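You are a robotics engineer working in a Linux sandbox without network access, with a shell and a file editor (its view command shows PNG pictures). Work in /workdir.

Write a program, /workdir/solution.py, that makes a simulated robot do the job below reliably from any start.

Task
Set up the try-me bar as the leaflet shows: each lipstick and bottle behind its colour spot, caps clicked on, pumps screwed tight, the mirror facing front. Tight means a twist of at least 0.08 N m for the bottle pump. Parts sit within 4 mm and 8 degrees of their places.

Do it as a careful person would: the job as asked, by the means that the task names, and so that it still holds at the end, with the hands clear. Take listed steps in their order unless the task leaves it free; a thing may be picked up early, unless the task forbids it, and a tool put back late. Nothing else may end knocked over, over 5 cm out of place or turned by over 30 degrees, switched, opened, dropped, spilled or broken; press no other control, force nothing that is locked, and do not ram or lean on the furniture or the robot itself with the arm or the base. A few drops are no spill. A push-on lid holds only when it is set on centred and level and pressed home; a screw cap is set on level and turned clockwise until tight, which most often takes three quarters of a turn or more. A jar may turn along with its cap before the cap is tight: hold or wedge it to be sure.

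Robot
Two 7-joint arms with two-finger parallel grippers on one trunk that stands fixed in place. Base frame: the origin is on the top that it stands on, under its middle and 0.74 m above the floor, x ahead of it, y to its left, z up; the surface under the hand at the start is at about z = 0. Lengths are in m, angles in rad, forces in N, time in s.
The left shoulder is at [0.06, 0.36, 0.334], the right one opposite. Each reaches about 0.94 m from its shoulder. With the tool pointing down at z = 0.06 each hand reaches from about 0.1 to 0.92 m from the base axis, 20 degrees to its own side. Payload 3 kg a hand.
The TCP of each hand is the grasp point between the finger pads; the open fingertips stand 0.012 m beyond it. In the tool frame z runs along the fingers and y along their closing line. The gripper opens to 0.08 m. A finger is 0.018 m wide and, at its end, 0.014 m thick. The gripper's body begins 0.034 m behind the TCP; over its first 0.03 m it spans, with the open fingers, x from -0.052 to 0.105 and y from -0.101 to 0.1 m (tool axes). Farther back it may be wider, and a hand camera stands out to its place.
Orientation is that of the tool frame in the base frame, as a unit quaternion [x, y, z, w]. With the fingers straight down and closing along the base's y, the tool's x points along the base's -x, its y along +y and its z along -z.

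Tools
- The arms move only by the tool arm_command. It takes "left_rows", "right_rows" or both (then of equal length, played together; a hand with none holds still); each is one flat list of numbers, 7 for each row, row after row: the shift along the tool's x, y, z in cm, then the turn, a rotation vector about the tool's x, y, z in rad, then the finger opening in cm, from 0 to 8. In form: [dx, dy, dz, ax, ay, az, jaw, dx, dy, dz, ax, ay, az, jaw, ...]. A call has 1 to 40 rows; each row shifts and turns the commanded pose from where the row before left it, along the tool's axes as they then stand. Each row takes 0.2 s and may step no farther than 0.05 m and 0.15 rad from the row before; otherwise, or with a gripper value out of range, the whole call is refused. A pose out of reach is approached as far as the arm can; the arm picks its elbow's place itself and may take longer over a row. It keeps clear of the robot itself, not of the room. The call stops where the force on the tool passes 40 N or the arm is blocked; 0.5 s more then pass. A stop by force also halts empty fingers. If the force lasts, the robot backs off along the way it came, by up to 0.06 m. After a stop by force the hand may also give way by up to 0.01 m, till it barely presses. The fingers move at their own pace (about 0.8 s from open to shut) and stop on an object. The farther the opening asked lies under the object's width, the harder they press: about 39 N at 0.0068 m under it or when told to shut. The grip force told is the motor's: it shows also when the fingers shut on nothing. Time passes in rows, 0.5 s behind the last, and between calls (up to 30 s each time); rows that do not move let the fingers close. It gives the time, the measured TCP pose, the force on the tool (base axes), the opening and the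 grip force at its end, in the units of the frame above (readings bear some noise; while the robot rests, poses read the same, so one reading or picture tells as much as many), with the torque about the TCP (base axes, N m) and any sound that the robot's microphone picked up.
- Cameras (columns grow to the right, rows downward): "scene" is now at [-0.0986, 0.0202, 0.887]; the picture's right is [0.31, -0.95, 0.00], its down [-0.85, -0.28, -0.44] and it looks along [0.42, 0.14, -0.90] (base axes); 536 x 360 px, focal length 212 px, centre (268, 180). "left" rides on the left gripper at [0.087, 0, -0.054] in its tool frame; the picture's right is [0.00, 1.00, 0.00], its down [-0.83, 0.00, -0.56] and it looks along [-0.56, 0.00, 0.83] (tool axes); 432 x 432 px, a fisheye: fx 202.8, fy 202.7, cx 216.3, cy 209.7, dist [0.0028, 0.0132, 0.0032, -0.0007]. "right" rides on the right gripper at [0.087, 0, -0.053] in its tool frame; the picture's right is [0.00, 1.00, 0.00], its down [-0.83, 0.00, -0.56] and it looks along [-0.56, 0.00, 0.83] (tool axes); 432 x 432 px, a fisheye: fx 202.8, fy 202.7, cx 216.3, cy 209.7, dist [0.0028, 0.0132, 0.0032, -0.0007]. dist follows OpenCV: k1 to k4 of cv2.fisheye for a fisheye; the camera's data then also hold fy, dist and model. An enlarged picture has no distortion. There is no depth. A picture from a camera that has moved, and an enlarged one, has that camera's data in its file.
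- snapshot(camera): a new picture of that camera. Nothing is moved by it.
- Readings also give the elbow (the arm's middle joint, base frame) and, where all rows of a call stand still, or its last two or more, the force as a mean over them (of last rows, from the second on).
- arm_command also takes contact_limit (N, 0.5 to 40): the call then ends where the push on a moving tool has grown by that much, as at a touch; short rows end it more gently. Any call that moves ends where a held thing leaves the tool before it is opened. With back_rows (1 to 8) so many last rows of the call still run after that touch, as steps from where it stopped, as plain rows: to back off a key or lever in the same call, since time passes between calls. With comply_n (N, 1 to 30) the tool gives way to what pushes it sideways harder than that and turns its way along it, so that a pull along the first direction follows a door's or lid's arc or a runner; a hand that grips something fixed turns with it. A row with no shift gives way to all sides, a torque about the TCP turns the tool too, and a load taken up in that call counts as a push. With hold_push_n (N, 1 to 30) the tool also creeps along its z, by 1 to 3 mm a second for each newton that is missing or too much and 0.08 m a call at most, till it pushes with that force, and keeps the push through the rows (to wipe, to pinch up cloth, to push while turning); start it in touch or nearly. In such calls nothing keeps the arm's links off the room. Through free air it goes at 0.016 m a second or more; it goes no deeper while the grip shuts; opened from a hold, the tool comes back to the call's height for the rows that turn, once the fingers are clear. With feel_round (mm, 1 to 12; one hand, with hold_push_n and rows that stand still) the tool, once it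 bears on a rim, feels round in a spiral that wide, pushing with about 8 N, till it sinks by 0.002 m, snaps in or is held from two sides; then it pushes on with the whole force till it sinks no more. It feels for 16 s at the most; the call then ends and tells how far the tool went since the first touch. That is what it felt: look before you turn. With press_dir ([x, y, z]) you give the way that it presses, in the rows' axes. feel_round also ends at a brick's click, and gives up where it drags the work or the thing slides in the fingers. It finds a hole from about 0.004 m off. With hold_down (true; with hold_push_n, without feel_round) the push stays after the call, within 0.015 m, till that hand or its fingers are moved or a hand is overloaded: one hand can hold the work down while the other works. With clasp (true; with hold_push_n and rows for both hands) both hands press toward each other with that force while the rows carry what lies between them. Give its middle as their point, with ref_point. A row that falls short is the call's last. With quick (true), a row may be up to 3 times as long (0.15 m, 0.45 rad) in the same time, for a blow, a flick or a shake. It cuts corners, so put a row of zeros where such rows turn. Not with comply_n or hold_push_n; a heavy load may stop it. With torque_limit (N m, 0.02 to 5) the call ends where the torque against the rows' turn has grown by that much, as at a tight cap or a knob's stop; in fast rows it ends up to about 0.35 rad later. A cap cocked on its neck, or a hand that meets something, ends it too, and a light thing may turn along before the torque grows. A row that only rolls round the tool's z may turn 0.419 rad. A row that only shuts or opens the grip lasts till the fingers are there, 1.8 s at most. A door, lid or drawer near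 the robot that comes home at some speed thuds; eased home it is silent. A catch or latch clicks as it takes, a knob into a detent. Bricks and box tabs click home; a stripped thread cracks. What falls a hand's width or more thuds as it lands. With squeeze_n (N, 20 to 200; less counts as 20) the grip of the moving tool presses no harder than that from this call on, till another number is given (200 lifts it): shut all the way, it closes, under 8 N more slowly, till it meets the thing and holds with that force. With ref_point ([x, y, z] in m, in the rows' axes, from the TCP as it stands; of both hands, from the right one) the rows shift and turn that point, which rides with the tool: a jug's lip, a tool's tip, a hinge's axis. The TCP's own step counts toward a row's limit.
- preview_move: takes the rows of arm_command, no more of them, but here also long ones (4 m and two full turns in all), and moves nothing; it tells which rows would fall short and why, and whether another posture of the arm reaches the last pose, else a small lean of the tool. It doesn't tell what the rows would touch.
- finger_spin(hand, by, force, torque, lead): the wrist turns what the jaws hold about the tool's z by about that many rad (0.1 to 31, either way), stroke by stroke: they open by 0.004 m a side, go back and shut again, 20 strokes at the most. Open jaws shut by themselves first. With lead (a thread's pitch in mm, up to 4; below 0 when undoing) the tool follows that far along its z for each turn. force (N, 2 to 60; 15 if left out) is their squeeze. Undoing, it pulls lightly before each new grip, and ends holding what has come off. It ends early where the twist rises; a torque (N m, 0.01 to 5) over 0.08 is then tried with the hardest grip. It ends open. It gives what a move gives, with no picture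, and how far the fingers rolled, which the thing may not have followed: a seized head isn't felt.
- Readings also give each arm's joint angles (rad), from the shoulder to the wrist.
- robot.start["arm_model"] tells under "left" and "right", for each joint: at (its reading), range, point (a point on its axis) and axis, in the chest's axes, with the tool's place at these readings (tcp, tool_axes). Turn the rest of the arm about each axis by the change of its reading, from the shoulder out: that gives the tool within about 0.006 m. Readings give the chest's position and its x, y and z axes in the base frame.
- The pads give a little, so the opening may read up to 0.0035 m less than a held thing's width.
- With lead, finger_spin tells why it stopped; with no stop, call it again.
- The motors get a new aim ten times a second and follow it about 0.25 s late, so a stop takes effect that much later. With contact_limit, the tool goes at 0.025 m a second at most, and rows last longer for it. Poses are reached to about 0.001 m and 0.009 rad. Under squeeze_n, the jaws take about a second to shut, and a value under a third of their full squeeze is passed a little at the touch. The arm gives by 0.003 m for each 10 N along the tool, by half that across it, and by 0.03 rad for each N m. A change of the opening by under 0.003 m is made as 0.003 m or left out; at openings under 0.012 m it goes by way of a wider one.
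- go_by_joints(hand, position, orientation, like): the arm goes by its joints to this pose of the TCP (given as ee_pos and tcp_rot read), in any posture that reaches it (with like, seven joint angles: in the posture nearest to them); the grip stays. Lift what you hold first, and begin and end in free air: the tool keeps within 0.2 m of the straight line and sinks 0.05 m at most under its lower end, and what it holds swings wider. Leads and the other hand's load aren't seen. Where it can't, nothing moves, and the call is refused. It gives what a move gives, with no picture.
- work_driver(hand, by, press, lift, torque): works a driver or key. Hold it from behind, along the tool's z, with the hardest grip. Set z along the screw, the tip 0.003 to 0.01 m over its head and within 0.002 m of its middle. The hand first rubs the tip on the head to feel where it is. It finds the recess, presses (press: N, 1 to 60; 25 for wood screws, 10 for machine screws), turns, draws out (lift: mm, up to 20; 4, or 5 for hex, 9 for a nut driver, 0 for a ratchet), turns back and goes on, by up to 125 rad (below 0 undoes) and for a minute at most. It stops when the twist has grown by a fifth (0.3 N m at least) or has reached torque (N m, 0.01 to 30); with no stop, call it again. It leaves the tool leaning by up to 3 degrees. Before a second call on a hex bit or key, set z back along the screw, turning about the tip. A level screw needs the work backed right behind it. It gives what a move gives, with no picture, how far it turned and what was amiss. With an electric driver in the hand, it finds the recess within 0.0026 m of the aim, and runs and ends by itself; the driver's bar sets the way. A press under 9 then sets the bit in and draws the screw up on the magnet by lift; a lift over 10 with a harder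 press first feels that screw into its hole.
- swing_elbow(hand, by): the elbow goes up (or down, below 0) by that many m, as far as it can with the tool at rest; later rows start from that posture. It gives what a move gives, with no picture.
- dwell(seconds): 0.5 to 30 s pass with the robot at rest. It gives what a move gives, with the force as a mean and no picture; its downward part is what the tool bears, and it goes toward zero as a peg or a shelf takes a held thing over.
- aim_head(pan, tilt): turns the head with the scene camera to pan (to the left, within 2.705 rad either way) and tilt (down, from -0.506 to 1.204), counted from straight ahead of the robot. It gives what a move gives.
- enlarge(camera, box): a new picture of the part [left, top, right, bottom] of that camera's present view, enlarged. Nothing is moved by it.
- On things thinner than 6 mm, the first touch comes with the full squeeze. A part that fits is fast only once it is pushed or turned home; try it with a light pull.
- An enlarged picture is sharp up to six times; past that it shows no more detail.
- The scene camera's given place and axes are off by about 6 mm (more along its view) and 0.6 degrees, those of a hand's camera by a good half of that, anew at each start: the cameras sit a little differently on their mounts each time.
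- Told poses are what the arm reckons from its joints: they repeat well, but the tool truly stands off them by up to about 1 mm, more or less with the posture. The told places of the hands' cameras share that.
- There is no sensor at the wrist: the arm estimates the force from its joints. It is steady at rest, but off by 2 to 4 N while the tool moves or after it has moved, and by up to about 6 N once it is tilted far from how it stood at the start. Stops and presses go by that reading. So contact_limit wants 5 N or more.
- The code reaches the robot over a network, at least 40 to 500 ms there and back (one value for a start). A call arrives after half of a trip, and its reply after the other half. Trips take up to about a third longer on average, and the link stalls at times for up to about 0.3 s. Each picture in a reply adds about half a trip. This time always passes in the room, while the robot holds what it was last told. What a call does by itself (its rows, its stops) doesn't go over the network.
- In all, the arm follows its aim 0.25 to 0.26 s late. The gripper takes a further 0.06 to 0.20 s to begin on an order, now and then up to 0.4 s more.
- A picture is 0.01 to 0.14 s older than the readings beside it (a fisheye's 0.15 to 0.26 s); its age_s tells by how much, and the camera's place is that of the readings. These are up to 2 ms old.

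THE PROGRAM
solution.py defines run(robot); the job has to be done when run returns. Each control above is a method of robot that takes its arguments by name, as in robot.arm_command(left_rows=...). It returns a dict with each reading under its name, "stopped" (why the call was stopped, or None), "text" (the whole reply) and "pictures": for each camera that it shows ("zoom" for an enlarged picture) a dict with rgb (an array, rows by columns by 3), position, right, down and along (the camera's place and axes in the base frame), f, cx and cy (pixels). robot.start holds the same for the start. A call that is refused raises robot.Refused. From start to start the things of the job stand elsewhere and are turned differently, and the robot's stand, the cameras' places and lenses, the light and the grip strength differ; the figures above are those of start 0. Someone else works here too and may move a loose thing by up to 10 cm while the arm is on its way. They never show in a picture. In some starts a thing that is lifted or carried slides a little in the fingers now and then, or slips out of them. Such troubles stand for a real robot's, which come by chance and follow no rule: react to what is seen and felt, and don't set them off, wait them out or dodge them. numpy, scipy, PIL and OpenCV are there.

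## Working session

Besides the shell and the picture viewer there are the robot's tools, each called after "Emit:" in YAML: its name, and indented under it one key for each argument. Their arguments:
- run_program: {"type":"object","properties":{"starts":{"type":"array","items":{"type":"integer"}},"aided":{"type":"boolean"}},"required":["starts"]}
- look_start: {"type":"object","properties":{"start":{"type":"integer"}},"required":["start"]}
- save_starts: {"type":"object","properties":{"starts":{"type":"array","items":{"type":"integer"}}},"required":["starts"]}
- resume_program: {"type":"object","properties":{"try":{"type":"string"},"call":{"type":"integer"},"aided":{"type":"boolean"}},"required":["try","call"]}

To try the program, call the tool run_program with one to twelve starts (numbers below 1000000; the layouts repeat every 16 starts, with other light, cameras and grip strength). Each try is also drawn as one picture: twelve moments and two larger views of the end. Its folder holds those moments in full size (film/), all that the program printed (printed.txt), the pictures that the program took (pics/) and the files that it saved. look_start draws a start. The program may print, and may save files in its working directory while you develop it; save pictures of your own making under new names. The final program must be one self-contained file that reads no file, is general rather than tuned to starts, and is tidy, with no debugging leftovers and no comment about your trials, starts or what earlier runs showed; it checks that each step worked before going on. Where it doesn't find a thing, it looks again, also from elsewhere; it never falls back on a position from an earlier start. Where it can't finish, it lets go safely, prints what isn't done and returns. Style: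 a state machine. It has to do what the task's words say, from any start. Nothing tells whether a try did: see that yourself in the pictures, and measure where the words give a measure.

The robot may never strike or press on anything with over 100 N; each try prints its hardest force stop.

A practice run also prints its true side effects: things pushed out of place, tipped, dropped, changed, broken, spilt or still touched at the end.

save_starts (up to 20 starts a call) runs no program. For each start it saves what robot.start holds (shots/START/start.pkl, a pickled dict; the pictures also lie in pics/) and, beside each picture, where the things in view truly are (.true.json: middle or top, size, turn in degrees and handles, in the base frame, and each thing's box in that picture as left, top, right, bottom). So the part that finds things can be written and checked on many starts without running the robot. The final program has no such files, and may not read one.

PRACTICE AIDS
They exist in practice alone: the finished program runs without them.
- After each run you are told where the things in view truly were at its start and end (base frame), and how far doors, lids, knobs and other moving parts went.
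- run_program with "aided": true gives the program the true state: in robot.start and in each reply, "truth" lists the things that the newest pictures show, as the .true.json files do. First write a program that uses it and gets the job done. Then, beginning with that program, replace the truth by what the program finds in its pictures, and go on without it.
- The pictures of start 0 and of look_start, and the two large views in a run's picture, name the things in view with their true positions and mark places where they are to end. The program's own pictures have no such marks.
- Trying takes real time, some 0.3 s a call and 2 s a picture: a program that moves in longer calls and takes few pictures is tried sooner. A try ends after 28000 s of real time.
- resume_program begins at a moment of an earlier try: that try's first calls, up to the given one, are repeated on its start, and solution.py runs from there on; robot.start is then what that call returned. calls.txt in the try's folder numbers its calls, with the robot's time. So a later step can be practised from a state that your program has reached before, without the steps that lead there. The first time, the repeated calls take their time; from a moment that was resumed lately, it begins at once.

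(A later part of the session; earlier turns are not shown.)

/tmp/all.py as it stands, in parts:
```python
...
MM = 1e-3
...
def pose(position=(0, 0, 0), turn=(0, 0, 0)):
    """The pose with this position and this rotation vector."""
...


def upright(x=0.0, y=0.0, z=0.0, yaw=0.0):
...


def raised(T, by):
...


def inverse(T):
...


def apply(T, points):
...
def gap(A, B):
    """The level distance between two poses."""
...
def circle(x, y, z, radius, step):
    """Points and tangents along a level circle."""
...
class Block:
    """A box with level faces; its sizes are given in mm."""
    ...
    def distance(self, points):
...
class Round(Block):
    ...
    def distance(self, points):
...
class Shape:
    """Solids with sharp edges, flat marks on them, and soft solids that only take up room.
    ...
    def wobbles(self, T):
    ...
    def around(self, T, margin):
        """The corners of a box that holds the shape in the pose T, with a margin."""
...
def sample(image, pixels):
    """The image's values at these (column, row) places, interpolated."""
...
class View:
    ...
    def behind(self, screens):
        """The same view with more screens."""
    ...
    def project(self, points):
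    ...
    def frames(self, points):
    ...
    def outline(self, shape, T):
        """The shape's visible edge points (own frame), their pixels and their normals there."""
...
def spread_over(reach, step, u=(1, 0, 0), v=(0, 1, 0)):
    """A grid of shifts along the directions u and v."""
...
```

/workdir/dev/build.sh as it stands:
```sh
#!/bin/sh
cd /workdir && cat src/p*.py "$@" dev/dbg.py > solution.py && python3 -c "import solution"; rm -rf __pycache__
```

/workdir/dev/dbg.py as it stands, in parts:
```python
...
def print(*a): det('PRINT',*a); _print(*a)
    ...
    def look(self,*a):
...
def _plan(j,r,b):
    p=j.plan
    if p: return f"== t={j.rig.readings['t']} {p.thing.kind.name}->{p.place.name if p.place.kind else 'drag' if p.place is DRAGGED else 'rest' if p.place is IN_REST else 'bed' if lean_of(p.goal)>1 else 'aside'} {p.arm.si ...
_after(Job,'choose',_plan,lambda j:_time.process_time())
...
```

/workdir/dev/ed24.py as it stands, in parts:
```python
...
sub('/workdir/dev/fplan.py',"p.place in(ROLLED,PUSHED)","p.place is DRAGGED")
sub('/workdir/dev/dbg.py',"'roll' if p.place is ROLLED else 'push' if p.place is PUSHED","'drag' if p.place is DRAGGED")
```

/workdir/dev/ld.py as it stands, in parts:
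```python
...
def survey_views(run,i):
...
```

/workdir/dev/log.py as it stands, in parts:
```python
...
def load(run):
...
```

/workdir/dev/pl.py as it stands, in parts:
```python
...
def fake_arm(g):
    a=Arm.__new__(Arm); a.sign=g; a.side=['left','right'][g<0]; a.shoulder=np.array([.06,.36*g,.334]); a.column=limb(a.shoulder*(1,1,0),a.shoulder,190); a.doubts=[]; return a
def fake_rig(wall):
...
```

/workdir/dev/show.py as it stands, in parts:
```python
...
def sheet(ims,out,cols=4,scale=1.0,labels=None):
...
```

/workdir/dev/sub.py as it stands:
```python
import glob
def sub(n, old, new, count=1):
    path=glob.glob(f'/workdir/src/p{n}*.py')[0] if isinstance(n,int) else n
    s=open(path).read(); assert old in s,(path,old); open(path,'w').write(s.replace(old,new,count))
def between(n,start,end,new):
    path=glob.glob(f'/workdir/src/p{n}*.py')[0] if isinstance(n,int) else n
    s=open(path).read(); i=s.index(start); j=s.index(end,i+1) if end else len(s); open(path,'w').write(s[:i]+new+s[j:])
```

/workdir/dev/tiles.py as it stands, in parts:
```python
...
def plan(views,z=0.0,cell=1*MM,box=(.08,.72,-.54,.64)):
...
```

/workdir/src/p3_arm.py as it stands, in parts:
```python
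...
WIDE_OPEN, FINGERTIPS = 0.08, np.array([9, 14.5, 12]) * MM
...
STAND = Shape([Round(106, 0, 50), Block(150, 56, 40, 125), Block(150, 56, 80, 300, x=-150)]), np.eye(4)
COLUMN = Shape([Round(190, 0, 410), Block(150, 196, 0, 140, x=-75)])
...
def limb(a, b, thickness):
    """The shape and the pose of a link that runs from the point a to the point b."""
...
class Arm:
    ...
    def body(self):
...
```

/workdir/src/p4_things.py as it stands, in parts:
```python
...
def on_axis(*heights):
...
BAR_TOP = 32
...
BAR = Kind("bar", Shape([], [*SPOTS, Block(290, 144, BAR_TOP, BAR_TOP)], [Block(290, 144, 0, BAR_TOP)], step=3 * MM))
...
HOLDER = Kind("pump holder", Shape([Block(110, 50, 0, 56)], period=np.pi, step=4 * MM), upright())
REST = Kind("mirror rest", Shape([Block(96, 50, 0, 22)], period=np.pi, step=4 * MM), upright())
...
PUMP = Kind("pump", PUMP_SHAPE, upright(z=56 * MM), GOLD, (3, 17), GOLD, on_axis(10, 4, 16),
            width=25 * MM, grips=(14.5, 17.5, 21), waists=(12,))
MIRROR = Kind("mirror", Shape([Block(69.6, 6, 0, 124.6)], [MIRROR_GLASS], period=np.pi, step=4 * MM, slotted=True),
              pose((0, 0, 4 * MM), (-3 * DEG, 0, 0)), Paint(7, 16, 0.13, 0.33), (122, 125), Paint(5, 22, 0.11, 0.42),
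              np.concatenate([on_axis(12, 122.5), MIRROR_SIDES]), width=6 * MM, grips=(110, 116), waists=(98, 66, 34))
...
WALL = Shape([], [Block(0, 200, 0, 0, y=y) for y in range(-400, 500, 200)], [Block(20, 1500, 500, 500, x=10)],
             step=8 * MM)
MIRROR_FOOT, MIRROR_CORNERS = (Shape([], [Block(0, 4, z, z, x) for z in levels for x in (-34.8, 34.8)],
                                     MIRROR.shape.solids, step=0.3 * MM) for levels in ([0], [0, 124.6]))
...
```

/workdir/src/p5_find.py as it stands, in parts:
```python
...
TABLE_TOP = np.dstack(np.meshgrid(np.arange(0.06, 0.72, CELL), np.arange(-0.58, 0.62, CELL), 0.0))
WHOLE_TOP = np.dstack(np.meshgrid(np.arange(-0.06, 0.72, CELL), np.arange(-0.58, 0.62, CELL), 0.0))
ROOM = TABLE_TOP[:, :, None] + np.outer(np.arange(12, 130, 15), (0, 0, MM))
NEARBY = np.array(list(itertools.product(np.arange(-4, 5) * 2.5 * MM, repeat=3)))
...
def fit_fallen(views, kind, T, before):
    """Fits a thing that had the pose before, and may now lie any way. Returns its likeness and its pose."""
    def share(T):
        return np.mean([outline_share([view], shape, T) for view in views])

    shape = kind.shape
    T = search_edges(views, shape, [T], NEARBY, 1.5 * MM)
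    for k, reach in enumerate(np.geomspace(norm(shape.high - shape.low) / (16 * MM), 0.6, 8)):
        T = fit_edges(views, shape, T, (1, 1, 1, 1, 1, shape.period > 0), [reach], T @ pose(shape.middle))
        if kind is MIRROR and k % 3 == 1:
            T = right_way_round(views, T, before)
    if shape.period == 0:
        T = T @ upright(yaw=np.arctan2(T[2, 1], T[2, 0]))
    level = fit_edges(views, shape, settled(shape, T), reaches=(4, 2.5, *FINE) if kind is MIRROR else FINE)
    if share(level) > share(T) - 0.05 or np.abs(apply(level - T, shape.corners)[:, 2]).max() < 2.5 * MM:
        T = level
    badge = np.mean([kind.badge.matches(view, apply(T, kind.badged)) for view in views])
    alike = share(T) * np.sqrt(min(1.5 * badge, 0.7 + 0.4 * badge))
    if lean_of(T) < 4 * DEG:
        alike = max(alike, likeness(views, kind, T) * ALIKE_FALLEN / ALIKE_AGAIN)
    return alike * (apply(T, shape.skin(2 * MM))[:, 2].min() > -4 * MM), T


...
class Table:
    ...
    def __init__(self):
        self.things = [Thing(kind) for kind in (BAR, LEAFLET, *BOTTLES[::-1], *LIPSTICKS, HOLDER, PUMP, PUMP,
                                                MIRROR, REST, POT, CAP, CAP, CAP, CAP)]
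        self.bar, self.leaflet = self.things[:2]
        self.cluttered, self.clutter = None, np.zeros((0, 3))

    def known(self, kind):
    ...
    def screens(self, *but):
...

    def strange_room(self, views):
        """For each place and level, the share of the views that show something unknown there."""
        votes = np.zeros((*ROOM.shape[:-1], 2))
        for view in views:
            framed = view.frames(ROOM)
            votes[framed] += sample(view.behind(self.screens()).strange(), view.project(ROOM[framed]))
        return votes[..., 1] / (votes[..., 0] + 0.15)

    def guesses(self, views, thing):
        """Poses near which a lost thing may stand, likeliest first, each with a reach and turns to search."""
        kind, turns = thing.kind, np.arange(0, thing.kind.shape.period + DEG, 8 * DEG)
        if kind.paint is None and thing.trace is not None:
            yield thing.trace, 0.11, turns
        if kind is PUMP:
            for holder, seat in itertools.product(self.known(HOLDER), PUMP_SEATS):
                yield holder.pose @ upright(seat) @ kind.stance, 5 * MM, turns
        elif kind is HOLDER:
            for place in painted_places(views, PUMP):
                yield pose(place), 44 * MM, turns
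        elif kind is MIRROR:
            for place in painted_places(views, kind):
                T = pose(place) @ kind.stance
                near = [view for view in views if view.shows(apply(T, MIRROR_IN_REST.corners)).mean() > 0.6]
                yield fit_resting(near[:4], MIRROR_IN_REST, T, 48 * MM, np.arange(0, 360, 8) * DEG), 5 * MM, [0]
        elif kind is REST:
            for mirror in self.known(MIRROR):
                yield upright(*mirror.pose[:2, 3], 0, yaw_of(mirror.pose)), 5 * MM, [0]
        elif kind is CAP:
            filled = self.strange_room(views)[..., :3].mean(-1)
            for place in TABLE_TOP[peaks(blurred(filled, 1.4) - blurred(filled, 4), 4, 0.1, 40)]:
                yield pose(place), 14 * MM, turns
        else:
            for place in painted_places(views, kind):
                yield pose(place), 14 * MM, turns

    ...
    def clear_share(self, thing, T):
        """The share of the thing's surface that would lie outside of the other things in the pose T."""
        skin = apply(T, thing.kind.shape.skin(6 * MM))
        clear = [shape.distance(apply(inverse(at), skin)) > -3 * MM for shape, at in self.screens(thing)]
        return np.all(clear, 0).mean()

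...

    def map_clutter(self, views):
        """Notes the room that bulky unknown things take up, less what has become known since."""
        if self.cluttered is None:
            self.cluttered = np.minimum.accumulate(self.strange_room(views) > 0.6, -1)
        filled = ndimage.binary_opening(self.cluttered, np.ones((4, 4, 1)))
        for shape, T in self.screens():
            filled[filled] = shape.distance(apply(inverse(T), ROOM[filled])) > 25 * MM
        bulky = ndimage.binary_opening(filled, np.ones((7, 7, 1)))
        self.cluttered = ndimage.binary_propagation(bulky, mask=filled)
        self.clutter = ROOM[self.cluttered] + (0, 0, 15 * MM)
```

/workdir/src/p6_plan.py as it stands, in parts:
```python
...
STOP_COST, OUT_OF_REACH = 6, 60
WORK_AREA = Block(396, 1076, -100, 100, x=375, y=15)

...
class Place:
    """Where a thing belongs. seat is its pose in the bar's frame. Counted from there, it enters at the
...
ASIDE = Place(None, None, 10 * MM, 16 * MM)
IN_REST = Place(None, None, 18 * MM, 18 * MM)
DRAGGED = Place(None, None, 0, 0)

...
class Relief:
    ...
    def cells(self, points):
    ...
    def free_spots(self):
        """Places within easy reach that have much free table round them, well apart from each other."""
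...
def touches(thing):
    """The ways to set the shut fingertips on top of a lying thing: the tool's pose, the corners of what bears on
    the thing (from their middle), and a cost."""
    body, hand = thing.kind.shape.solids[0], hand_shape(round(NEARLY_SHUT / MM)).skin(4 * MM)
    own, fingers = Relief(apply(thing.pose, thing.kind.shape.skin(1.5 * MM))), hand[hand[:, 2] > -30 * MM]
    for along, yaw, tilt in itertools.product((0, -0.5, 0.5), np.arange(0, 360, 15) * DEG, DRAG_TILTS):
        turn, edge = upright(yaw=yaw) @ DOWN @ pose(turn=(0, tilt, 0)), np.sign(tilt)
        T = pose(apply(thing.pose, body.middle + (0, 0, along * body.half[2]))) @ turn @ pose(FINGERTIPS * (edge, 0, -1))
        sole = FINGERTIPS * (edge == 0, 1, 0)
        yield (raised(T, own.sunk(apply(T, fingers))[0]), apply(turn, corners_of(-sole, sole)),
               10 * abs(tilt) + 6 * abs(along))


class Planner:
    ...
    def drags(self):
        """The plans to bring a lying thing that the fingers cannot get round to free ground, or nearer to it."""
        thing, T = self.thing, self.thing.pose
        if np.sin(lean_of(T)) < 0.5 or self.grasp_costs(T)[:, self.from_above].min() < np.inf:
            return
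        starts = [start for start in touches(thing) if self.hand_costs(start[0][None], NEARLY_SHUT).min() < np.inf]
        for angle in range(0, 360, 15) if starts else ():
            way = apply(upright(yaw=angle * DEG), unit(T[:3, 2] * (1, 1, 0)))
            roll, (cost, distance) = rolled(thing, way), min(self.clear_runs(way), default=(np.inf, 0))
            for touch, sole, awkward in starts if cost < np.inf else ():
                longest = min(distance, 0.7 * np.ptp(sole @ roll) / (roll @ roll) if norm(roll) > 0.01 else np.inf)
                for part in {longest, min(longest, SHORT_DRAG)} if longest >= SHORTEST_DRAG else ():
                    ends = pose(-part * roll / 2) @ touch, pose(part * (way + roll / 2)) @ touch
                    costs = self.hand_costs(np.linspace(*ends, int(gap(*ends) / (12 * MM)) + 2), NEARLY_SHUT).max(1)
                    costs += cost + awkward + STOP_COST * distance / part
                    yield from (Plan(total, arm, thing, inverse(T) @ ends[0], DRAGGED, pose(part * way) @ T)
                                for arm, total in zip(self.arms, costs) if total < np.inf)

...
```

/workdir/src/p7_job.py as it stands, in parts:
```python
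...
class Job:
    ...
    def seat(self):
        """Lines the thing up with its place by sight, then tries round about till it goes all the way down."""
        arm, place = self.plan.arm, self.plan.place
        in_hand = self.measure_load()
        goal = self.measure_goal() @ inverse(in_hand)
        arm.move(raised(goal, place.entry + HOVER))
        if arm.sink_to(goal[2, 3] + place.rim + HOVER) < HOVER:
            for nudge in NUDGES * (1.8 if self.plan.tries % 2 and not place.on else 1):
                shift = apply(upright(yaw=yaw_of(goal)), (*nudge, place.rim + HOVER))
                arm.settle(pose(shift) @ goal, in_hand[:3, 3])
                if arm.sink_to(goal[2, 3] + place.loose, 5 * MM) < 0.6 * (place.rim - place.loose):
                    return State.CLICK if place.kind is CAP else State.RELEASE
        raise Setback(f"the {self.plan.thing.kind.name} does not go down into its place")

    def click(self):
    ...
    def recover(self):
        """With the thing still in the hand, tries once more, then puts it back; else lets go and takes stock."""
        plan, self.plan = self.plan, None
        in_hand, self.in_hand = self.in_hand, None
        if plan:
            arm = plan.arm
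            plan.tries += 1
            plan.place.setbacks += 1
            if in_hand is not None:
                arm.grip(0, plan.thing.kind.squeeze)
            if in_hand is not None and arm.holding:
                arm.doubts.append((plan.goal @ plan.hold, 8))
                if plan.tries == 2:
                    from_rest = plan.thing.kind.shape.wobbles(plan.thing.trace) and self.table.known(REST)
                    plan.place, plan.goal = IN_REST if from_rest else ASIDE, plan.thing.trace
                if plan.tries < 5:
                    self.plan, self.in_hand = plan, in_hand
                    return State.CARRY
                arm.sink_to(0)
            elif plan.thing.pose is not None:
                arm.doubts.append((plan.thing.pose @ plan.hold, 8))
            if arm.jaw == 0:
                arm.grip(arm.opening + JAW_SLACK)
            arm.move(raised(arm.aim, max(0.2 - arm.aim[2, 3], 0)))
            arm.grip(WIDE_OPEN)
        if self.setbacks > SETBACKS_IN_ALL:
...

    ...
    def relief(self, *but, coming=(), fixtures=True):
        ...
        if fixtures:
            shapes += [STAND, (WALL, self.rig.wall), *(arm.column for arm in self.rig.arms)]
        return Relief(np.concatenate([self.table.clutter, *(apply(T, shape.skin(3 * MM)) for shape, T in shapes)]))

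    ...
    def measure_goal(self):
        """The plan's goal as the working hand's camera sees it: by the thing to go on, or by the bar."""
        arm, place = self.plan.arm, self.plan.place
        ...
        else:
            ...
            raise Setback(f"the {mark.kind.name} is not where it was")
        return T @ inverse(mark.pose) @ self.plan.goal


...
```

```bash
cd /workdir/dev; cp -r ../src old/src_036; cat > ed28.py <<'EOF'
from sub import *
# 1 uneven ground
sub(5,'''    def strange_room(self, views):
        """For each place and level, the share of the views that show something unknown there."""
        votes = np.zeros((*ROOM.shape[:-1], 2))
        for view in views:
            framed = view.frames(ROOM)
            votes[framed] += sample(view.behind(self.screens()).strange(), view.project(ROOM[framed]))
''','''    def strange_room(self, views):
        """For each place and level, the share of the views that show something unknown there."""
        votes = np.zeros((*ROOM.shape[:-1], 2))
        for view in views:
            framed = view.frames(ROOM)
            votes[framed] += sample(view.behind(self.screens()).strange(), view.project(ROOM[framed]))
''')
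sub(5,'ROOM = TABLE_TOP[:, :, None] + np.outer(np.arange(12, 130, 15), (0, 0, MM))','ROOM = TABLE_TOP[:, :, None] + on_axis(0.5, *range(12, 130, 15))')
sub(5,'filled = self.strange_room(views)[..., :3].mean(-1)','filled = self.strange_room(views)[..., 1:4].mean(-1)')
between(5,'    def map_clutter',None,'''    def map_clutter(self, views):
        """Notes where the table is not plain, and the room that bulky unknown things take up, less what has
        become known since."""
        above = ROOM[:, :, 1:]
        if self.cluttered is None:
            strange = self.strange_room(views)
            self.uneven = ROOM[ndimage.binary_opening(strange[..., 0] > 0.5, np.ones((2, 1))), 0]
            self.cluttered = np.minimum.accumulate(strange[..., 1:] > 0.6, -1)
        filled = ndimage.binary_opening(self.cluttered, np.ones((4, 4, 1)))
        for shape, T in self.screens():
            filled[filled] = shape.distance(apply(inverse(T), above[filled])) > 25 * MM
        bulky = ndimage.binary_opening(filled, np.ones((7, 7, 1)))
        self.cluttered = ndimage.binary_propagation(bulky, mask=filled)
        self.clutter = np.concatenate([self.uneven, above[self.cluttered] + (0, 0, 15 * MM)])
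''')
sub(5,'self.cluttered, self.clutter = None, np.zeros((0, 3))','self.uneven, self.cluttered, self.clutter = None, None, np.zeros((0, 3))')
# 4, 6
sub(5,'''        """The share of the thing's surface that would lie outside of the other things in the pose T."""
        skin = apply(T, thing.kind.shape.skin(6 * MM))''','''        """The share of the thing's body that would lie outside of the other things in the pose T."""
        skin = apply(T, thing.kind.shape.solids[0].skin(6 * MM))''')
sub(5,'''    return alike * (apply(T, shape.skin(2 * MM))[:, 2].min() > -4 * MM), T
''','''    sunk = -apply(T, shape.skin(2 * MM))[:, 2].min(initial=0)
    return alike * (sunk < 4 * MM), raised(T, sunk)
''')
# 5
sub(6,'for angle in range(0, 360, 15) if starts else ():','for angle in range(0, 360, 180 if thing.kind is PUMP else 15) if starts else ():')
sub(6,'''        T = pose(apply(thing.pose, body.middle + (0, 0, along * body.half[2]))) @ turn @ pose(FINGERTIPS * (edge, 0, -1))
        sole = FINGERTIPS * (edge == 0, 1, 0)
''','''        middle = apply(thing.pose, body.middle + (0, 0, along * body.half[2]))
        T, sole = pose(middle) @ turn @ pose(FINGERTIPS * (edge, 0, -1)), FINGERTIPS * (edge == 0, 1, 0)
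''')
EOF
python3 ed28.py; ./build.sh; cat log.py | head -40
cat > fs.py <<'EOF'
from ld import *
runs={}
for d in sorted(glob.glob('/workdir/runs/0[23]*/log.pkl')): r=d.split('/')[-2]; runs[int(r.split('start')[1])%16]=r
def one(k):
    run=runs[k]; L=load(run); i=[n for n,e in enumerate(L) if e['tag']=='survey'][0]; j,vs,L=survey_views(run,i)
    j.table.map_clutter(vs); rel=j.relief(); h=rel.layers[...,0]
    im=cv2.applyColorMap(np.uint8(np.clip(h/.3,0,1)*255),cv2.COLORMAP_JET)[...,::-1].copy(); im[h==0]=255; im[(h>0)&(h<.002)]=(150,150,150)
    sp=list(rel.free_spots())
    for n,s in enumerate(sp):
        c=rel.cells(s[None]); far=BAR.shape.distance(apply(inverse(j.table.bar.pose),s))>.1
        cv2.circle(im,(int(c[1][0]),int(c[0][0])),10,(0,160,0) if far else (255,0,255),-1)
    ys=[t.pose[:2,3] for t in j.table.things[2:] if t.pose is not None]
    print(k,round(j.wall[0,3],3),np.int32(min(ys,key=lambda p:p[1])/MM),np.int32(max(ys,key=lambda p:p[1])/MM),[np.int32(s[:2]/MM).tolist() for s in sp],flush=True)
    return cv2.resize(np.ascontiguousarray(im[:450,70:740][::-1,::-1]),None,fx=.56,fy=.56,interpolation=cv2.INTER_AREA)
import multiprocessing as mp
cv2.setNumThreads(1); ks=sorted(runs); sheet(mp.Pool(2).map(one,ks),'/workdir/v/a.png',4,1,[f'{k}' for k in ks])
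EOF
time python3 fs.py
```

```text
from util import *
KINDS=[t.kind for t in Table().things]
def load(run):
    L=pickle.load(open(glob.glob(f'/workdir/runs/{run}/log.pkl')[0],'rb')); return L
def view_of(e,screens=True):
    v=View(dict(e['pic'],rgb=cv2.imdecode(e['pic']['rgb'],1)),e['mend'],e['white'])
    if 'tool' in e: v.screens=[(Shape(hand_shape(round(e['opening']/MM)).drawn),e['tool'])]
    return v
def items(e):
    it=[(k.shape,T) for k,T in zip(KINDS,e['things']) if T is not None]
    if e['in_hand'] is not None and 'tool' in e: it.append((KINDS[e['thing']].shape,e['tool']@e['in_hand']))
    return it
if __name__=='__main__':
    ims=[];lab=[]
    for spec in sys.argv[1].split(';'):
        run,ix=spec.split(':',1); L=load(run)
        for i in eval(ix,{'L':L,'tag':lambda t:[i for i,e in enumerate(L) if t in e['tag']]}):
            ims.append(draw(view_of(L[i]),items(L[i]) if len(sys.argv)<5 else [],float(sys.argv[3]))); lab.append(f"{i} {L[i]['tag']}")
    sheet(ims,'/workdir/v/a.png',int(sys.argv[2]),1,lab)
2 0.736 [ 432 -308] [444 421] [[265, 455], [200, -114], [550, -334], [200, -469], [550, 495], [385, 505], [360, 335], [375, -244], [205, 300], [550, -464], [550, -159], [215, -339], [245, 175], [510, 370]]
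0 0.736 [ 224 -205] [412 471] [[260, 455], [550, -279], [550, 450], [430, -229], [305, 330], [240, -329], [200, -469], [550, -409], [200, 175], [435, 360], [230, -89]]
3 0.686 [ 350 -311] [389 464] [[550, -329], [545, 460], [245, 465], [455, -239], [375, 315], [225, -309], [495, -449], [200, -79], [210, 315], [235, 50]]
1 0.736 [ 353 -249] [310 498] [[530, 530], [550, -269], [200, 530], [465, 415], [230, -294], [200, 260], [305, -124], [210, -424], [550, -409], [445, -119], [320, 390], [240, 95], [460, 280]]
4 0.685 [ 321 -366] [332 274] [[550, -439], [550, 395], [280, 400], [410, 420], [230, 280], [550, -279], [230, -374], [370, -274], [200, -174], [235, 75], [350, 205], [440, -144]]
6 0.736 [ 350 -248] [390 484] [[200, -119], [210, 530], [550, 530], [280, 420], [220, -249], [550, -284], [215, -419], [540, 400], [475, 265], [405, 375], [550, -414], [200, 315], [250, 120], [340, 260], [525, -129]]
7 0.738 [ 307 -384] [357 324] [[550, 345], [550, -399], [205, -234], [250, 380], [200, 150], [200, -499], [400, 185], [435, 410], [220, -364], [230, -99], [450, -314], [290, 255]]
5 0.686 [ 327 -248] [292 386] [[365, 530], [230, 530], [545, 530], [550, -294], [370, 330], [220, 360], [430, -239], [205, -299], [485, -409], [550, 400], [200, 35], [345, -129]]
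8 0.737 [ 311 -257] [304 441] [[550, 430], [425, 475], [240, 315], [550, -329], [240, -344], [200, -469], [200, 445], [370, 290], [255, -59], [550, -464], [200, -219], [255, 145], [500, 310], [370, -329], [470, -169]]
10 0.734 [ 436 -307] [344 470] [[530, 435], [220, 460], [200, 235], [200, -229], [550, -319], [200, -464], [310, 345], [550, -459], [290, -324], [425, 515], [210, -99], [435, -144], [415, 245], [235, 100]]
9 0.685 [ 441 -337] [371 388] [[545, 315], [550, -449], [250, 335], [495, 435], [240, 100], [200, -199], [420, 275], [200, 455], [535, -319], [210, -404], [440, -174], [370, -349], [330, 480]]
11 0.689 [ 457 -244] [282 406] [[550, -374], [450, 390], [275, -334], [550, -244], [405, -319], [500, -494], [215, 310], [350, 305], [225, 180], [200, 470], [200, -444], [210, -14], [550, 475], [345, 475], [345, -184]]
12 0.734 [ 574 -225] [473 428] [[295, 425], [240, -319], [550, -329], [200, -469], [370, -289], [225, 315], [550, 345], [395, 510], [550, -459], [400, 340], [550, 515], [505, -199], [255, -24], [200, 515]]
14 0.738 [ 411 -260] [422 444] [[265, 445], [550, -279], [200, -169], [550, 420], [200, 175], [240, -334], [200, -469], [550, -409], [460, 300], [215, 320], [370, -329], [240, -29], [370, 530], [365, 210]]
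13 0.685 [ 359 -221] [280 476] [[500, 515], [545, -264], [445, 395], [500, -389], [210, -279], [230, 360], [370, 530], [355, 260], [365, -139], [200, 490], [445, 165], [440, 25]]
15 0.685 [ 411 -268] [275 356] [[550, -414], [470, 410], [240, -354], [200, 450], [200, -174], [440, -344], [350, 460], [455, -199], [200, -44], [290, 250], [210, 110]]
real	0m11.254s
user	0m19.845s
sys	0m1.283s
```

View /workdir/v/a.png

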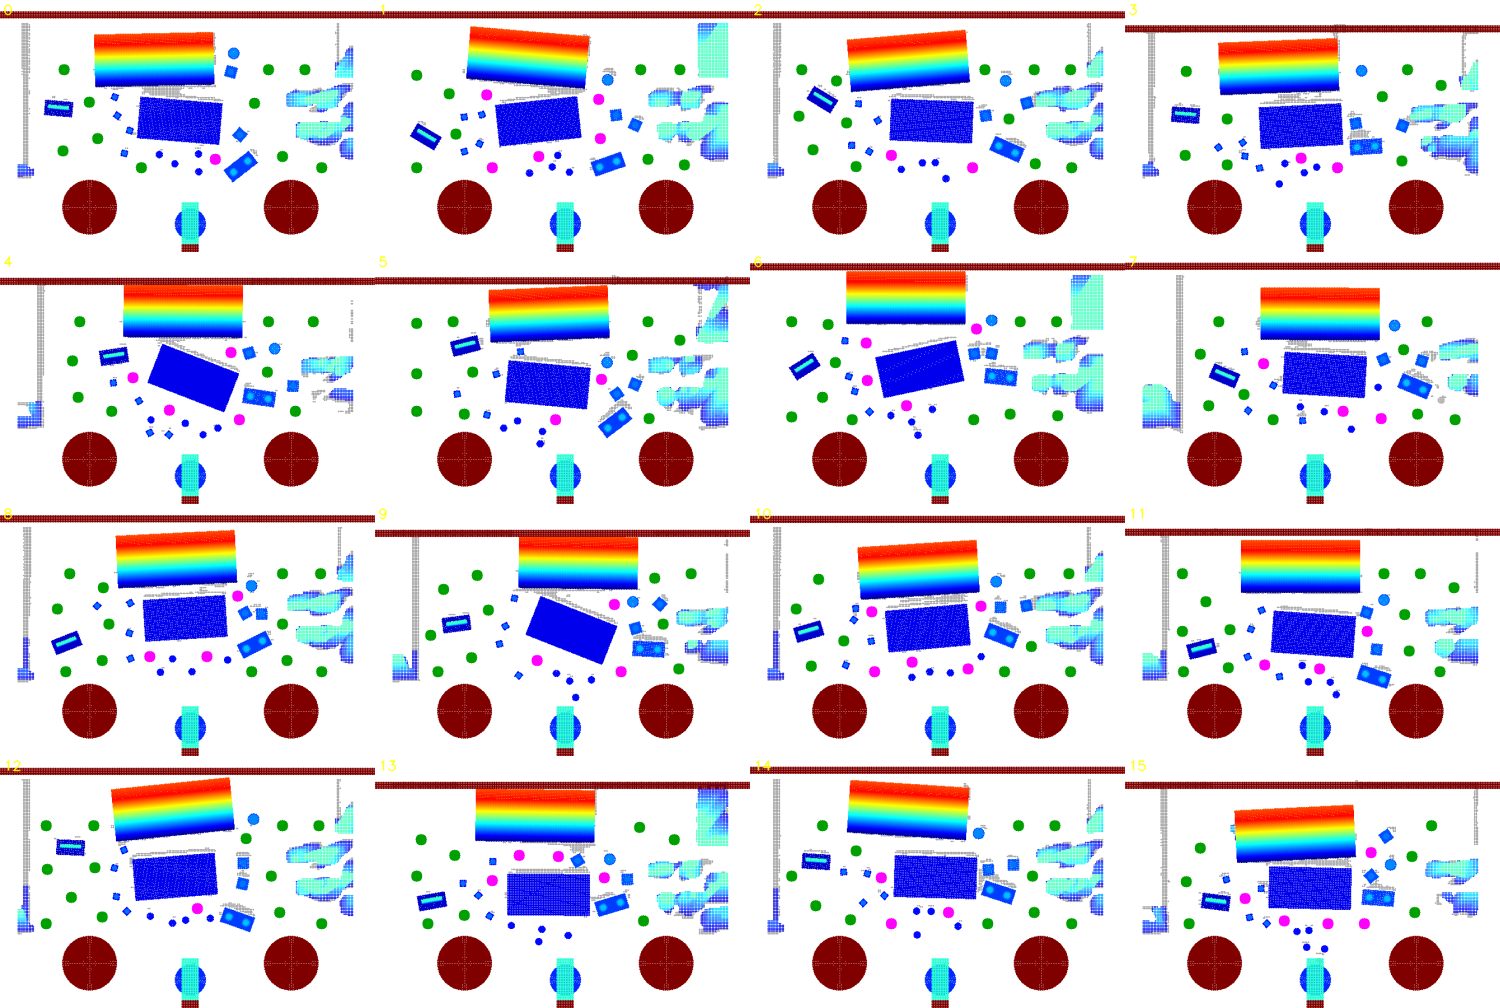

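```bash
cd /workdir/dev; cat > ed29.py <<'EOF'
from sub import *
sub(5,'on_axis(0.5, *range','on_axis(0.1, *range')
sub(6,'WORK_AREA = Block(396, 1076, -100, 100, x=375, y=15)','WORK_AREA = Block(396, 900, -100, 100, x=375, y=50)')
sub(4,'''MIRROR_FOOT, MIRROR_CORNERS''','''OTHER_DISPLAYS = Shape([Block(240, 200, 300, 300, x=-120, y=y) for y in (-580, 720)])
MIRROR_FOOT, MIRROR_CORNERS''')
sub(7,'''            shapes += [STAND, (WALL, self.rig.wall), *(arm.column for arm in self.rig.arms)]
''','''            shapes += [STAND, (WALL, self.rig.wall), (OTHER_DISPLAYS, self.rig.wall)]
            shapes += [arm.column for arm in self.rig.arms]
''')
# 3
sub(6,'''IN_REST = Place(None, None, 18 * MM, 18 * MM)
''','''IN_REST = Place(REST, None, 18 * MM, 18 * MM)
IN_HOLDER = Place(HOLDER, None, 49 * MM, 49 * MM)
BERTHS = {MIRROR: IN_REST, PUMP: IN_HOLDER}
''')
sub(7,'''                    from_rest = plan.thing.kind.shape.wobbles(plan.thing.trace) and self.table.known(REST)
                    plan.place, plan.goal = IN_REST if from_rest else ASIDE, plan.thing.trace
''','''                    plan.goal = plan.thing.trace
                    plan.place = BERTHS.get(plan.thing.kind, ASIDE) if abs(plan.goal[2, 2]) > 0.97 else ASIDE
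''')
sub(7,'''        arm, place = self.plan.arm, self.plan.place
        if place.on or place is IN_REST:
            mark = place.on.thing if place.on else self.table.known(REST)[0]
            points = mark.kind.shape.around(mark.pose, 10 * MM)
        else:
            mark = self.table.bar
            points = apply(mark.pose, (place.seat[0, 3], -20 * MM, BAR_TOP * MM)) + spread_over(0.08, 0.08)
        load = self.plan.thing.kind.shape, arm.tool @ self.in_hand
        view = arm.look(points).behind([*self.table.screens(mark), load])
        if place is IN_REST and len(view.outline(REST.shape, mark.pose)[0]) < 40:
            return self.plan.goal
''','''        arm, place, goal = self.plan.arm, self.plan.place, self.plan.goal
        if place in BERTHS.values():
            mark = next((berth for berth in self.table.known(place.kind) if gap(berth.pose, goal) < 40 * MM), None)
        else:
            mark = place.on.thing if place.on else self.table.bar
        if mark is None:
            return goal
        if mark is self.table.bar:
            points = apply(mark.pose, (place.seat[0, 3], -20 * MM, BAR_TOP * MM)) + spread_over(0.08, 0.08)
        else:
            points = mark.kind.shape.around(mark.pose, 10 * MM)
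        load = self.plan.thing.kind.shape, arm.tool @ self.in_hand
        view = arm.look(points).behind([*self.table.screens(mark), load])
        if mark.kind is place.kind and len(view.outline(mark.kind.shape, mark.pose)[0]) < 40:
            return goal
''')
sub(7,'return T @ inverse(mark.pose) @ self.plan.goal','return T @ inverse(mark.pose) @ goal')
sub(7,'''"""The plan's goal as the working hand's camera sees it: by the thing to go on, or by the bar."""''','''"""The plan's goal as the working hand's camera sees it: by the thing to go on or in, or by the bar."""''')
sub('/workdir/dev/dbg.py',"p.place.name if p.place.kind else","p.place.name if p.place.seat is not None else")
sub('/workdir/dev/pl.py',"a.column=limb(a.shoulder*(1,1,0),a.shoulder,190)","a.column=COLUMN,upright(*a.shoulder[:2])")
EOF
python3 ed29.py; ./build.sh; cd ..; for r in 80 82 84 85 89 91; do echo == $r; grep -E "PRINT|round#|^survey" runs/036_start$r/detail.txt | sed -E 's/^survey (t=[0-9.]+).*/survey \1/' | cut -c1-150 | head -40; done
```

```text
== 80
survey t=166.2
PRINT DROP pump row end bot.pum[ 417. -140.   23.]/60
PRINT carry: lost
survey t=485.4
  round#58+4 pump lead [ 414 -129   34] like 0.53 at [ 417.5 -140.1   22.5] lean 61 axis [-0.18  0.86  0.48] cpu 9
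PRINT inspect: the pump is off its place
survey t=666.0
  round#82+4 pump lead [399 130  82] like 0.35 at [417.9 144.8  75.4] lean 7 axis [-0.09 -0.07  0.99] cpu 8
  round#86+4 pump lead [ 416 -144   22] like 0.00 
PRINT examine: the pump is not in sight
survey t=796.4
  round#102+4 pump lead [ 416 -144   22] like 0.00 
PRINT examine: the pump is not in sight
survey t=901.8
  round#119+4 pump lead [429 125  82] like 0.33 at [417.9 144.7  75.4] lean 7 axis [-0.1  -0.08  0.99] cpu 8
  round#123+4 pump lead [ 416 -144   22] like 0.00 
PRINT seat: the pump does not go down into its place
PRINT seat: the pump does not go down into its place
PRINT carry: the left arm did not get there (stopped in row 35 (left hand): the force on the tool passed its limit at 40 N (the readings are from afte
PRINT carry: the left arm did not get there (stopped in row 7 (left hand): the force on the tool passed its limit at 40 N (the readings are from after
PRINT carry: the left arm did not get there (out of reach)
survey t=1115.1
  round#147+4 pump lead [184  40  82] like 0.12 at [147.6   5.5  78.6] lean 44 axis [0.57 0.4  0.72] cpu 7
  round#151+4 pump lead [ 416 -144   22] like 0.00 
PRINT choose: the pump is not in sight, or not in reach
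survey t=1294.1
  round#170+4 pump lead [ 416 -144   22] like 0.00 
PRINT choose: the pump is not in sight, or not in reach
survey t=1402.4
  round#187+5 pump lead [ 189 -104   82] like 0.06 at [139.8 -65.6  57.7] lean 62 axis [ 0.75 -0.47  0.46] cpu 10
  round#192+4 pump lead [ 416 -144   22] like 0.00 
PRINT choose: the pump is not in sight, or not in reach
survey t=1538.3
PRINT DROP petal lipstick row base pet.lip[  60. -164.   10.]/90 bot.pum[ 96. -38.  14.]/93
PRINT carry: lost
survey t=1772.1
  round#238+4 petal lipstick lead [385 259  35] like 0.04 at [357.5 192.1  95.5] lean 43 axis [ 0.39 -0.55  0.74] cpu 5
PRINT examine: the petal lipstick is not in sight
survey t=1883.5
  round#255+4 petal lipstick lead [385 259  35] like 0.00 at [385.  212.   88.4] lean 134 axis [ 0.72  0.03 -0.69] cpu 5
== 82
survey t=150.1
PRINT DROP swab pot row gap swa.pot[460.  83.  18.]/90
PRINT carry: lost
survey t=352.7
  round#48+4 swab pot lead [449  55  28] like 0.57 at [461.   81.9  18.1] lean 90 axis [-0.03 -1.   -0.  ] cpu 6
  round#54+4 swab pot lead [ 454 -142   18] like 0.63 at [ 457.2 -140.4   18.1] lean 90 axis [-0.02 -1.   -0.  ] cpu 5
  round#61+4 swab pot lead [ 550 -224   18] like 0.79 at [ 553.1 -223.    18.1] lean 90 axis [-1.   -0.01 -0.  ] cpu 6
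PRINT carry: the left hand has lost what it held
survey t=977.2
PRINT carry: the right hand has lost what it held
survey t=1098.0
PRINT DROP ruby lipstick row front rub.lip[330. -17.  42.]/90
PRINT carry: lost
survey t=1322.0
  round#165+4 ruby lipstick lead [359 -14  40] like 0.57 at [332.  -16.8  41.6] lean 90 axis [ 1.    0.08 -0.  ] cpu 10
  round#172+4 ruby lipstick lead [380 530   9] like 0.70 at [384.8 529.6   9.6] lean 90 axis [-0.49  0.87 -0.  ] cpu 6
PRINT approach: the ruby lipstick is no longer where it was
survey t=1561.7
  round#194+4 ruby lipstick lead [379 545  10] like 0.68 at [382.4 572.3   9.6] lean 90 axis [0.03 1.   0.  ] cpu 6
PRINT choose: the petal lipstick is not in sight, or not in reach
survey t=1752.8
PRINT DROP cap row base lip.cap[ 200. -117.   11.]/90
PRINT carry: lost
survey t=2014.0
  round#256+4 cap lead [ 209 -104   10] like 0.53 at [ 201.1 -117.9   10.5] lean 90 axis [-0.85 -0.52 -0.  ] cpu 3
  round#263+4 cap lead [550 400  10] like 0.51 at [576.1 401.3  10.5] lean 90 axis [ 0.01  1.   -0.  ] cpu 3
PRINT reach: the cap is not where it should be
survey t=2269.9
  round#285+4 cap lead [344 525  10] like 0.00 at [333.8 514.   15.1] lean 0 axis [0. 0. 1.] cpu 3
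  round#289+4 cap lead [333 513  20] like 0.62 at [334.5 513.8  20.4] lean 0 axis [ 0. -0.  1.] cpu 3
PRINT DROP cap row front lip.cap[268. -70.  11.]/90
PRINT carry: lost
survey t=2456.7
  round#309+4 cap lead [274 -84  22] like 0.52 at [269.4 -69.5  10.5] lean 90 axis [-0.41  0.91 -0.  ] cpu 3
  round#315+4 cap lead [244 -38  10] like 0.58 at [243.9 -45.5  10.5] lean 90 axis [-0.41  0.91 -0.  ] cpu 3
  round#321+4 cap lead [229 -64  10] like 0.55 at [224.4 -63.3   9.1] lean 93 axis [-0.43  0.9  -0.06] cpu 3
  round#329+4 cap lead [550 400  10] like 0.51 at [532.1 405.   10.5] lean 90 axis [-0.  1. -0.] cpu 3
PRINT Not done: pump of the buff bottle, pump of the pecan bottle
== 84
survey t=167.0
PRINT DROP ruby lipstick row bar rub.lip[379.  64.  42.]/90
PRINT carry: lost
survey t=738.3
  round#87+4 ruby lipstick lead [354  80  46] like 0.55 at [379.   63.7  41.6] lean 90 axis [ 0.89 -0.46  0.  ] cpu 10
  round#94+4 ruby lipstick lead [475 530   9] like 0.65 at [476.1 530.2   9.6] lean 90 axis [-0.5   0.87  0.  ] cpu 7
PRINT DROP cap row front lip.cap[234.  97.  11.]/90
PRINT carry: lost
survey t=1200.4
  round#136+4 cap lead [239 115  16] like 0.58 at [233.7  97.1   8.9] lean 93 axis [-0.04 -1.   -0.05] cpu 3
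PRINT reach: the left arm did not get there (stopped in row 2 (left hand): the force on the tool passed its limit at 40 N (the readings are from after
survey t=1358.8
PRINT reach: the cap is not where it should be
survey t=1496.8
  round#169+4 cap lead [229  60  16] like 0.54 at [229.2  43.6  10.5] lean 90 axis [-0.06 -1.   -0.  ] cpu 3
PRINT carry: the right arm did not get there (stopped in row 33 (right hand): the force on the tool passed its limit at 40 N (the readings are from af
  round#176+4 cap lead [ 550 -474   10] like 0.51 at [ 549.1 -474.7   10.5] lean 90 axis [ 0.01  1.   -0.  ] cpu 3
PRINT carry: the left arm did not get there (out of reach)
PRINT Not done: pump of the buff bottle, pump of the pecan bottle
== 85
survey t=154.9
PRINT DROP ruby lipstick row end rub.lip[ 358. -140.   10.]/90
PRINT carry: lost
survey t=285.1
  round#41+4 ruby lipstick lead [ 349 -154   16] like 0.61 at [ 359.6 -139.6    9.6] lean 90 axis [0.58 0.81 0.  ] cpu 5
PRINT DROP swab pot row end rub.lip[ 358. -140.   10.]/90 swa.pot[301. 342.  18.]/90
PRINT carry: lost
survey t=452.4
  round#62+4 swab pot lead [254 -34  58] like 0.04 at [277.7 -53.3  87.1] lean 135 axis [-0.7   0.   -0.71] cpu 6
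  round#66+4 swab pot lead [384 -89   4] like 0.07 at [ 371.5 -113.7   31.4] lean 118 axis [ 0.47  0.75 -0.47] cpu 5
PRINT examine: the right arm did not get there (out of reach)
survey t=605.4
  round#82+4 swab pot lead [244 -74  28] like 0.05 at [263.5 -87.9  53. ] lean 153 axis [-0.35  0.29 -0.89] cpu 5
  round#86+4 swab pot lead [249  35  22] like 0.06 at [265.3  57.3  34.4] lean 90 axis [-0.45 -0.89 -0.  ] cpu 5
PRINT examine: the right arm did not get there (out of reach)
survey t=759.5
  round#103+4 swab pot lead [244 -74  22] like 0.00 at [256.3 -58.3  13.9] lean 90 axis [-0.09 -1.   -0.  ] cpu 5
  round#107+4 swab pot lead [ 229 -194   58] like 0.05 at [ 211.2 -191.8   57.9] lean 108 axis [ 0.44 -0.84 -0.3 ] cpu 7
PRINT examine: the right arm did not get there (out of reach)
survey t=924.6
  round#124+4 swab pot lead [244 -74  28] like 0.05 at [263.7 -87.1  53.9] lean 151 axis [-0.37  0.31 -0.88] cpu 5
PRINT examine: the right arm did not get there (out of reach)
survey t=1057.1
  round#141+4 swab pot lead [244 -74  28] like 0.00 at [258.  -58.6  18.1] lean 90 axis [-0.09 -1.   -0.  ] cpu 5
  round#145+4 swab pot lead [389 -59  22] like 0.00 at [363.1 -64.8  12.3] lean 90 axis [ 0.88 -0.47  0.  ] cpu 6
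PRINT examine: the right arm did not get there (out of reach)
survey t=1209.6
  round#162+4 swab pot lead [244 -74  22] like 0.04 at [262.6 -53.6  18.1] lean 90 axis [-0.83 -0.55 -0.  ] cpu 6
  round#166+4 swab pot lead [ 229 -194   58] like 0.04 at [ 210.6 -191.4   58.1] lean 108 axis [ 0.41 -0.86 -0.31] cpu 7
  round#170+4 swab pot lead [389 -89   4] like 0.04 at [365.7 -64.8  18.1] lean 90 axis [ 0.55 -0.83 -0.  ] cpu 5
  round#174+4 swab pot lead [ 408 -151   39] like 0.00 
PRINT examine: the swab pot is not in sight
survey t=1409.2
  round#190+4 swab pot lead [244 -74  28] like 0.05 at [262.5 -54.6  18.1] lean 90 axis [-0.82 -0.58 -0.  ] cpu 6
  round#194+4 swab pot lead [244   0  16] like 0.01 at [269.9 -24.8  25.6] lean 107 axis [-0.94 -0.19 -0.29] cpu 5
  round#198+4 swab pot lead [389 -54  22] like 0.04 at [398.3 -42.8  63.3] lean 162 axis [-0.31  0.01 -0.95] cpu 5
  round#202+4 swab pot lead [ 408 -151   39] like 0.00 
PRINT examine: the swab pot is not in sight
survey t=1577.6
  round#219+4 swab pot lead [384 -89   4] like 0.09 at [374.8 -67.5  19.7] lean 95 axis [ 0.07 -0.99 -0.09] cpu 6
== 89
survey t=159.2
PRINT DROP plum lipstick row front plu.lip[312. 144.  10.]/90
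PRINT carry: lost
survey t=729.3
  round#89+4 plum lipstick lead [294 140  16] like 0.63 at [312.1 144.5   9.6] lean 90 axis [ 0.97  0.23 -0.  ] cpu 5
  round#96+4 plum lipstick lead [540 400   9] like 0.59 at [540.7 399.    9.6] lean 90 axis [-0.87  0.49  0.  ] cpu 7
PRINT DROP coral lipstick row front cor.lip[265.  59.  10.]/90
PRINT carry: lost
survey t=1073.0
  round#126+4 coral lipstick lead [254  50  16] like 0.65 at [265.2  59.1   9.6] lean 90 axis [ 0.82  0.58 -0.  ] cpu 6
  round#132+4 coral lipstick lead [254  89   9] like 0.59 at [255.   89.1   9.6] lean 90 axis [0.82 0.57 0.  ] cpu 6
  round#139+4 coral lipstick lead [540 400   9] like 0.62 at [540.2 399.    9.6] lean 90 axis [-0.87  0.5   0.  ] cpu 7
PRINT DROP ruby lipstick row front rub.lip[230.  46.  10.]/90 lip.cap[179.  22.  11.]/90
PRINT carry: lost
survey t=1452.0
  round#168+4 ruby lipstick lead [249  45  16] like 0.53 at [229.5  46.5   9.6] lean 90 axis [-1.    0.08  0.  ] cpu 6
  round#172+4 cap lead [194  35   4] like 0.50 at [178.6  21.4  10.5] lean 90 axis [-0.84 -0.54 -0.  ] cpu 3
PRINT reach: the ruby lipstick is not where it should be
survey t=1627.7
  round#191+4 ruby lipstick lead [269 105  10] like 0.62 at [245.  107.5   9.6] lean 90 axis [-1.   0.1 -0. ] cpu 5
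PRINT carry: the left hand has lost what it held
survey t=1772.0
  round#211+4 ruby lipstick lead [409 155  16] like 0.57 at [425.6 164.1   9.6] lean 90 axis [0.89 0.45 0.  ] cpu 5
  round#222+4 cap lead [540 400  10] like 0.45 at [540.7 401.3  10.5] lean 90 axis [-0.49  0.87 -0.  ] cpu 3
PRINT DROP cap row base lip.cap[ 63. 123.  11.]/90
PRINT carry: lost
survey t=2235.3
  round#259+4 cap lead [124 623  20] like 0.00 
PRINT examine: the cap is not in sight
survey t=2336.9
PRINT examine: the cap is not in sight
survey t=2412.2
  round#288+4 cap lead [134 190  82] like 0.06 at [117.2 131.9  65.4] lean 120 axis [ 0.37 -0.78 -0.5 ] cpu 4
PRINT carry: the left hand has lost what it held
survey t=2547.5
  round#308+5 cap lead [179   5   4] like 0.39 at [200.6   1.4  10.5] lean 90 axis [ 0.94 -0.33 -0.  ] cpu 4
  round#313+3 cap lead [114 190  52] like 0.12 at [ 97.  130.9  46.8] lean 103 axis [ 0.63 -0.74 -0.23] cpu 3
  round#316+4 cap lead [159 230  82] like 0.03 at [173.  171.4  92.1] lean 152 axis [ 0.22 -0.42 -0.88] cpu 4
PRINT choose: the cap is not in sight, or not in reach
survey t=2835.1
== 91
survey t=159.5
PRINT DROP pecan bottle row wall 
PRINT carry: lost
survey t=308.7
PRINT DROP buff bottle row gap buf.bot[422. -59.  37.]/47
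PRINT carry: lost
PRINT seat: the buff bottle does not go down into its place
PRINT carry: the right hand has lost what it held
survey t=548.8
  round#69+5 pecan bottle lead [ 564 -239   34] like 0.63 at [ 582.6 -236.2   18. ] lean 90 axis [ 0.99  0.16 -0.  ] cpu 16
  round#76+4 pecan bottle lead [ 577 -283   18] like 0.65 at [ 577.4 -284.3   18. ] lean 90 axis [0.99 0.17 0.  ] cpu 10
  round#83+4 pecan bottle lead [420 345  18] like 0.49 at [420.4 343.3  18. ] lean 90 axis [0. 1. 0.] cpu 11
PRINT DROP pump row front bot.pum[ 194. -111.   14.]/93
PRINT carry: lost
survey t=952.2
  round#112+4 pump lead [ 204 -124   10] like 0.47 at [ 195.6 -109.2   12.3] lean 90 axis [ 0.75 -0.66 -0.  ] cpu 9
  round#119+5 pump lead [182 -89  12] like 0.51 at [ 200.5 -102.4   12.3] lean 90 axis [ 0.8 -0.6  0. ] cpu 10
  round#126+4 pump lead [168 -78  12] like 0.00 at [ 179.7 -104.7   19.3] lean 95 axis [ 0.8  -0.6  -0.08] cpu 4
PRINT inspect: the pump is not where it was put
survey t=1193.0
  round#143+4 pump lead [ 209 -124   16] like 0.42 at [ 196.2 -114.9   12.3] lean 90 axis [ 0.84 -0.54 -0.  ] cpu 9
  round#149+5 pump lead [179 -82  12] like 0.52 at [ 198.4 -110.7   12.3] lean 90 axis [ 0.92 -0.4   0.  ] cpu 9
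  round#156+5 pump lead [179 -86  12] like 0.55 at [ 204.2 -102.9   13.4] lean 93 axis [ 0.95 -0.31 -0.04] cpu 9
  round#167+5 pump lead [175 -70  13] like 0.20 at [ 197.5 -100.6   18.6] lean 78 axis [0.98 0.06 0.21] cpu 7
PRINT inspect: the pump is not where it was put
survey t=1566.6
  round#185+4 pump lead [ 219 -104    4] like 0.57 at [ 204.  -104.7   13.2] lean 93 axis [ 0.99 -0.11 -0.05] cpu 8
  round#191+4 pump lead [206 -82  13] like 0.56 at [ 206.  -106.2   13.2] lean 93 axis [ 1.   -0.04 -0.05] cpu 8
  round#197+4 pump lead [207 -82  13] like 0.58 at [208.3 -80.2  13.4] lean 93 axis [ 1.   -0.07 -0.06] cpu 8
  round#203+4 pump lead [209 -56  13] like 0.55 at [212.9 -41.5  13.5] lean 93 axis [ 0.99 -0.15 -0.05] cpu 8
  round#210+4 pump lead [355 515  12] like 0.56 at [354.1 517.5  13.2] lean 93 axis [ 0.88 -0.48 -0.06] cpu 9
PRINT DROP petal lipstick row end pet.lip[ 307. -181.   10.]/90
PRINT carry: lost
survey t=2327.8
  round#260+4 petal lipstick lead [ 329 -169   16] like 0.60 at [ 308.6 -180.6    9.6] lean 90 axis [-0.88 -0.47 -0.  ] cpu 5
  round#267+4 petal lipstick lead [420 345   9] like 0.69 at [421.  346.4   9.6] lean 90 axis [0.5  0.87 0.  ] cpu 5
PRINT inspect: the petal lipstick is not where it should be
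survey t=2580.8
  round#288+4 petal lipstick lead [484 530  10] like 0.65 at [486.  559.    9.6] lean 90 axis [-0.  1. -0.] cpu 7
PRINT reach: the petal lipstick is not where it should be
```

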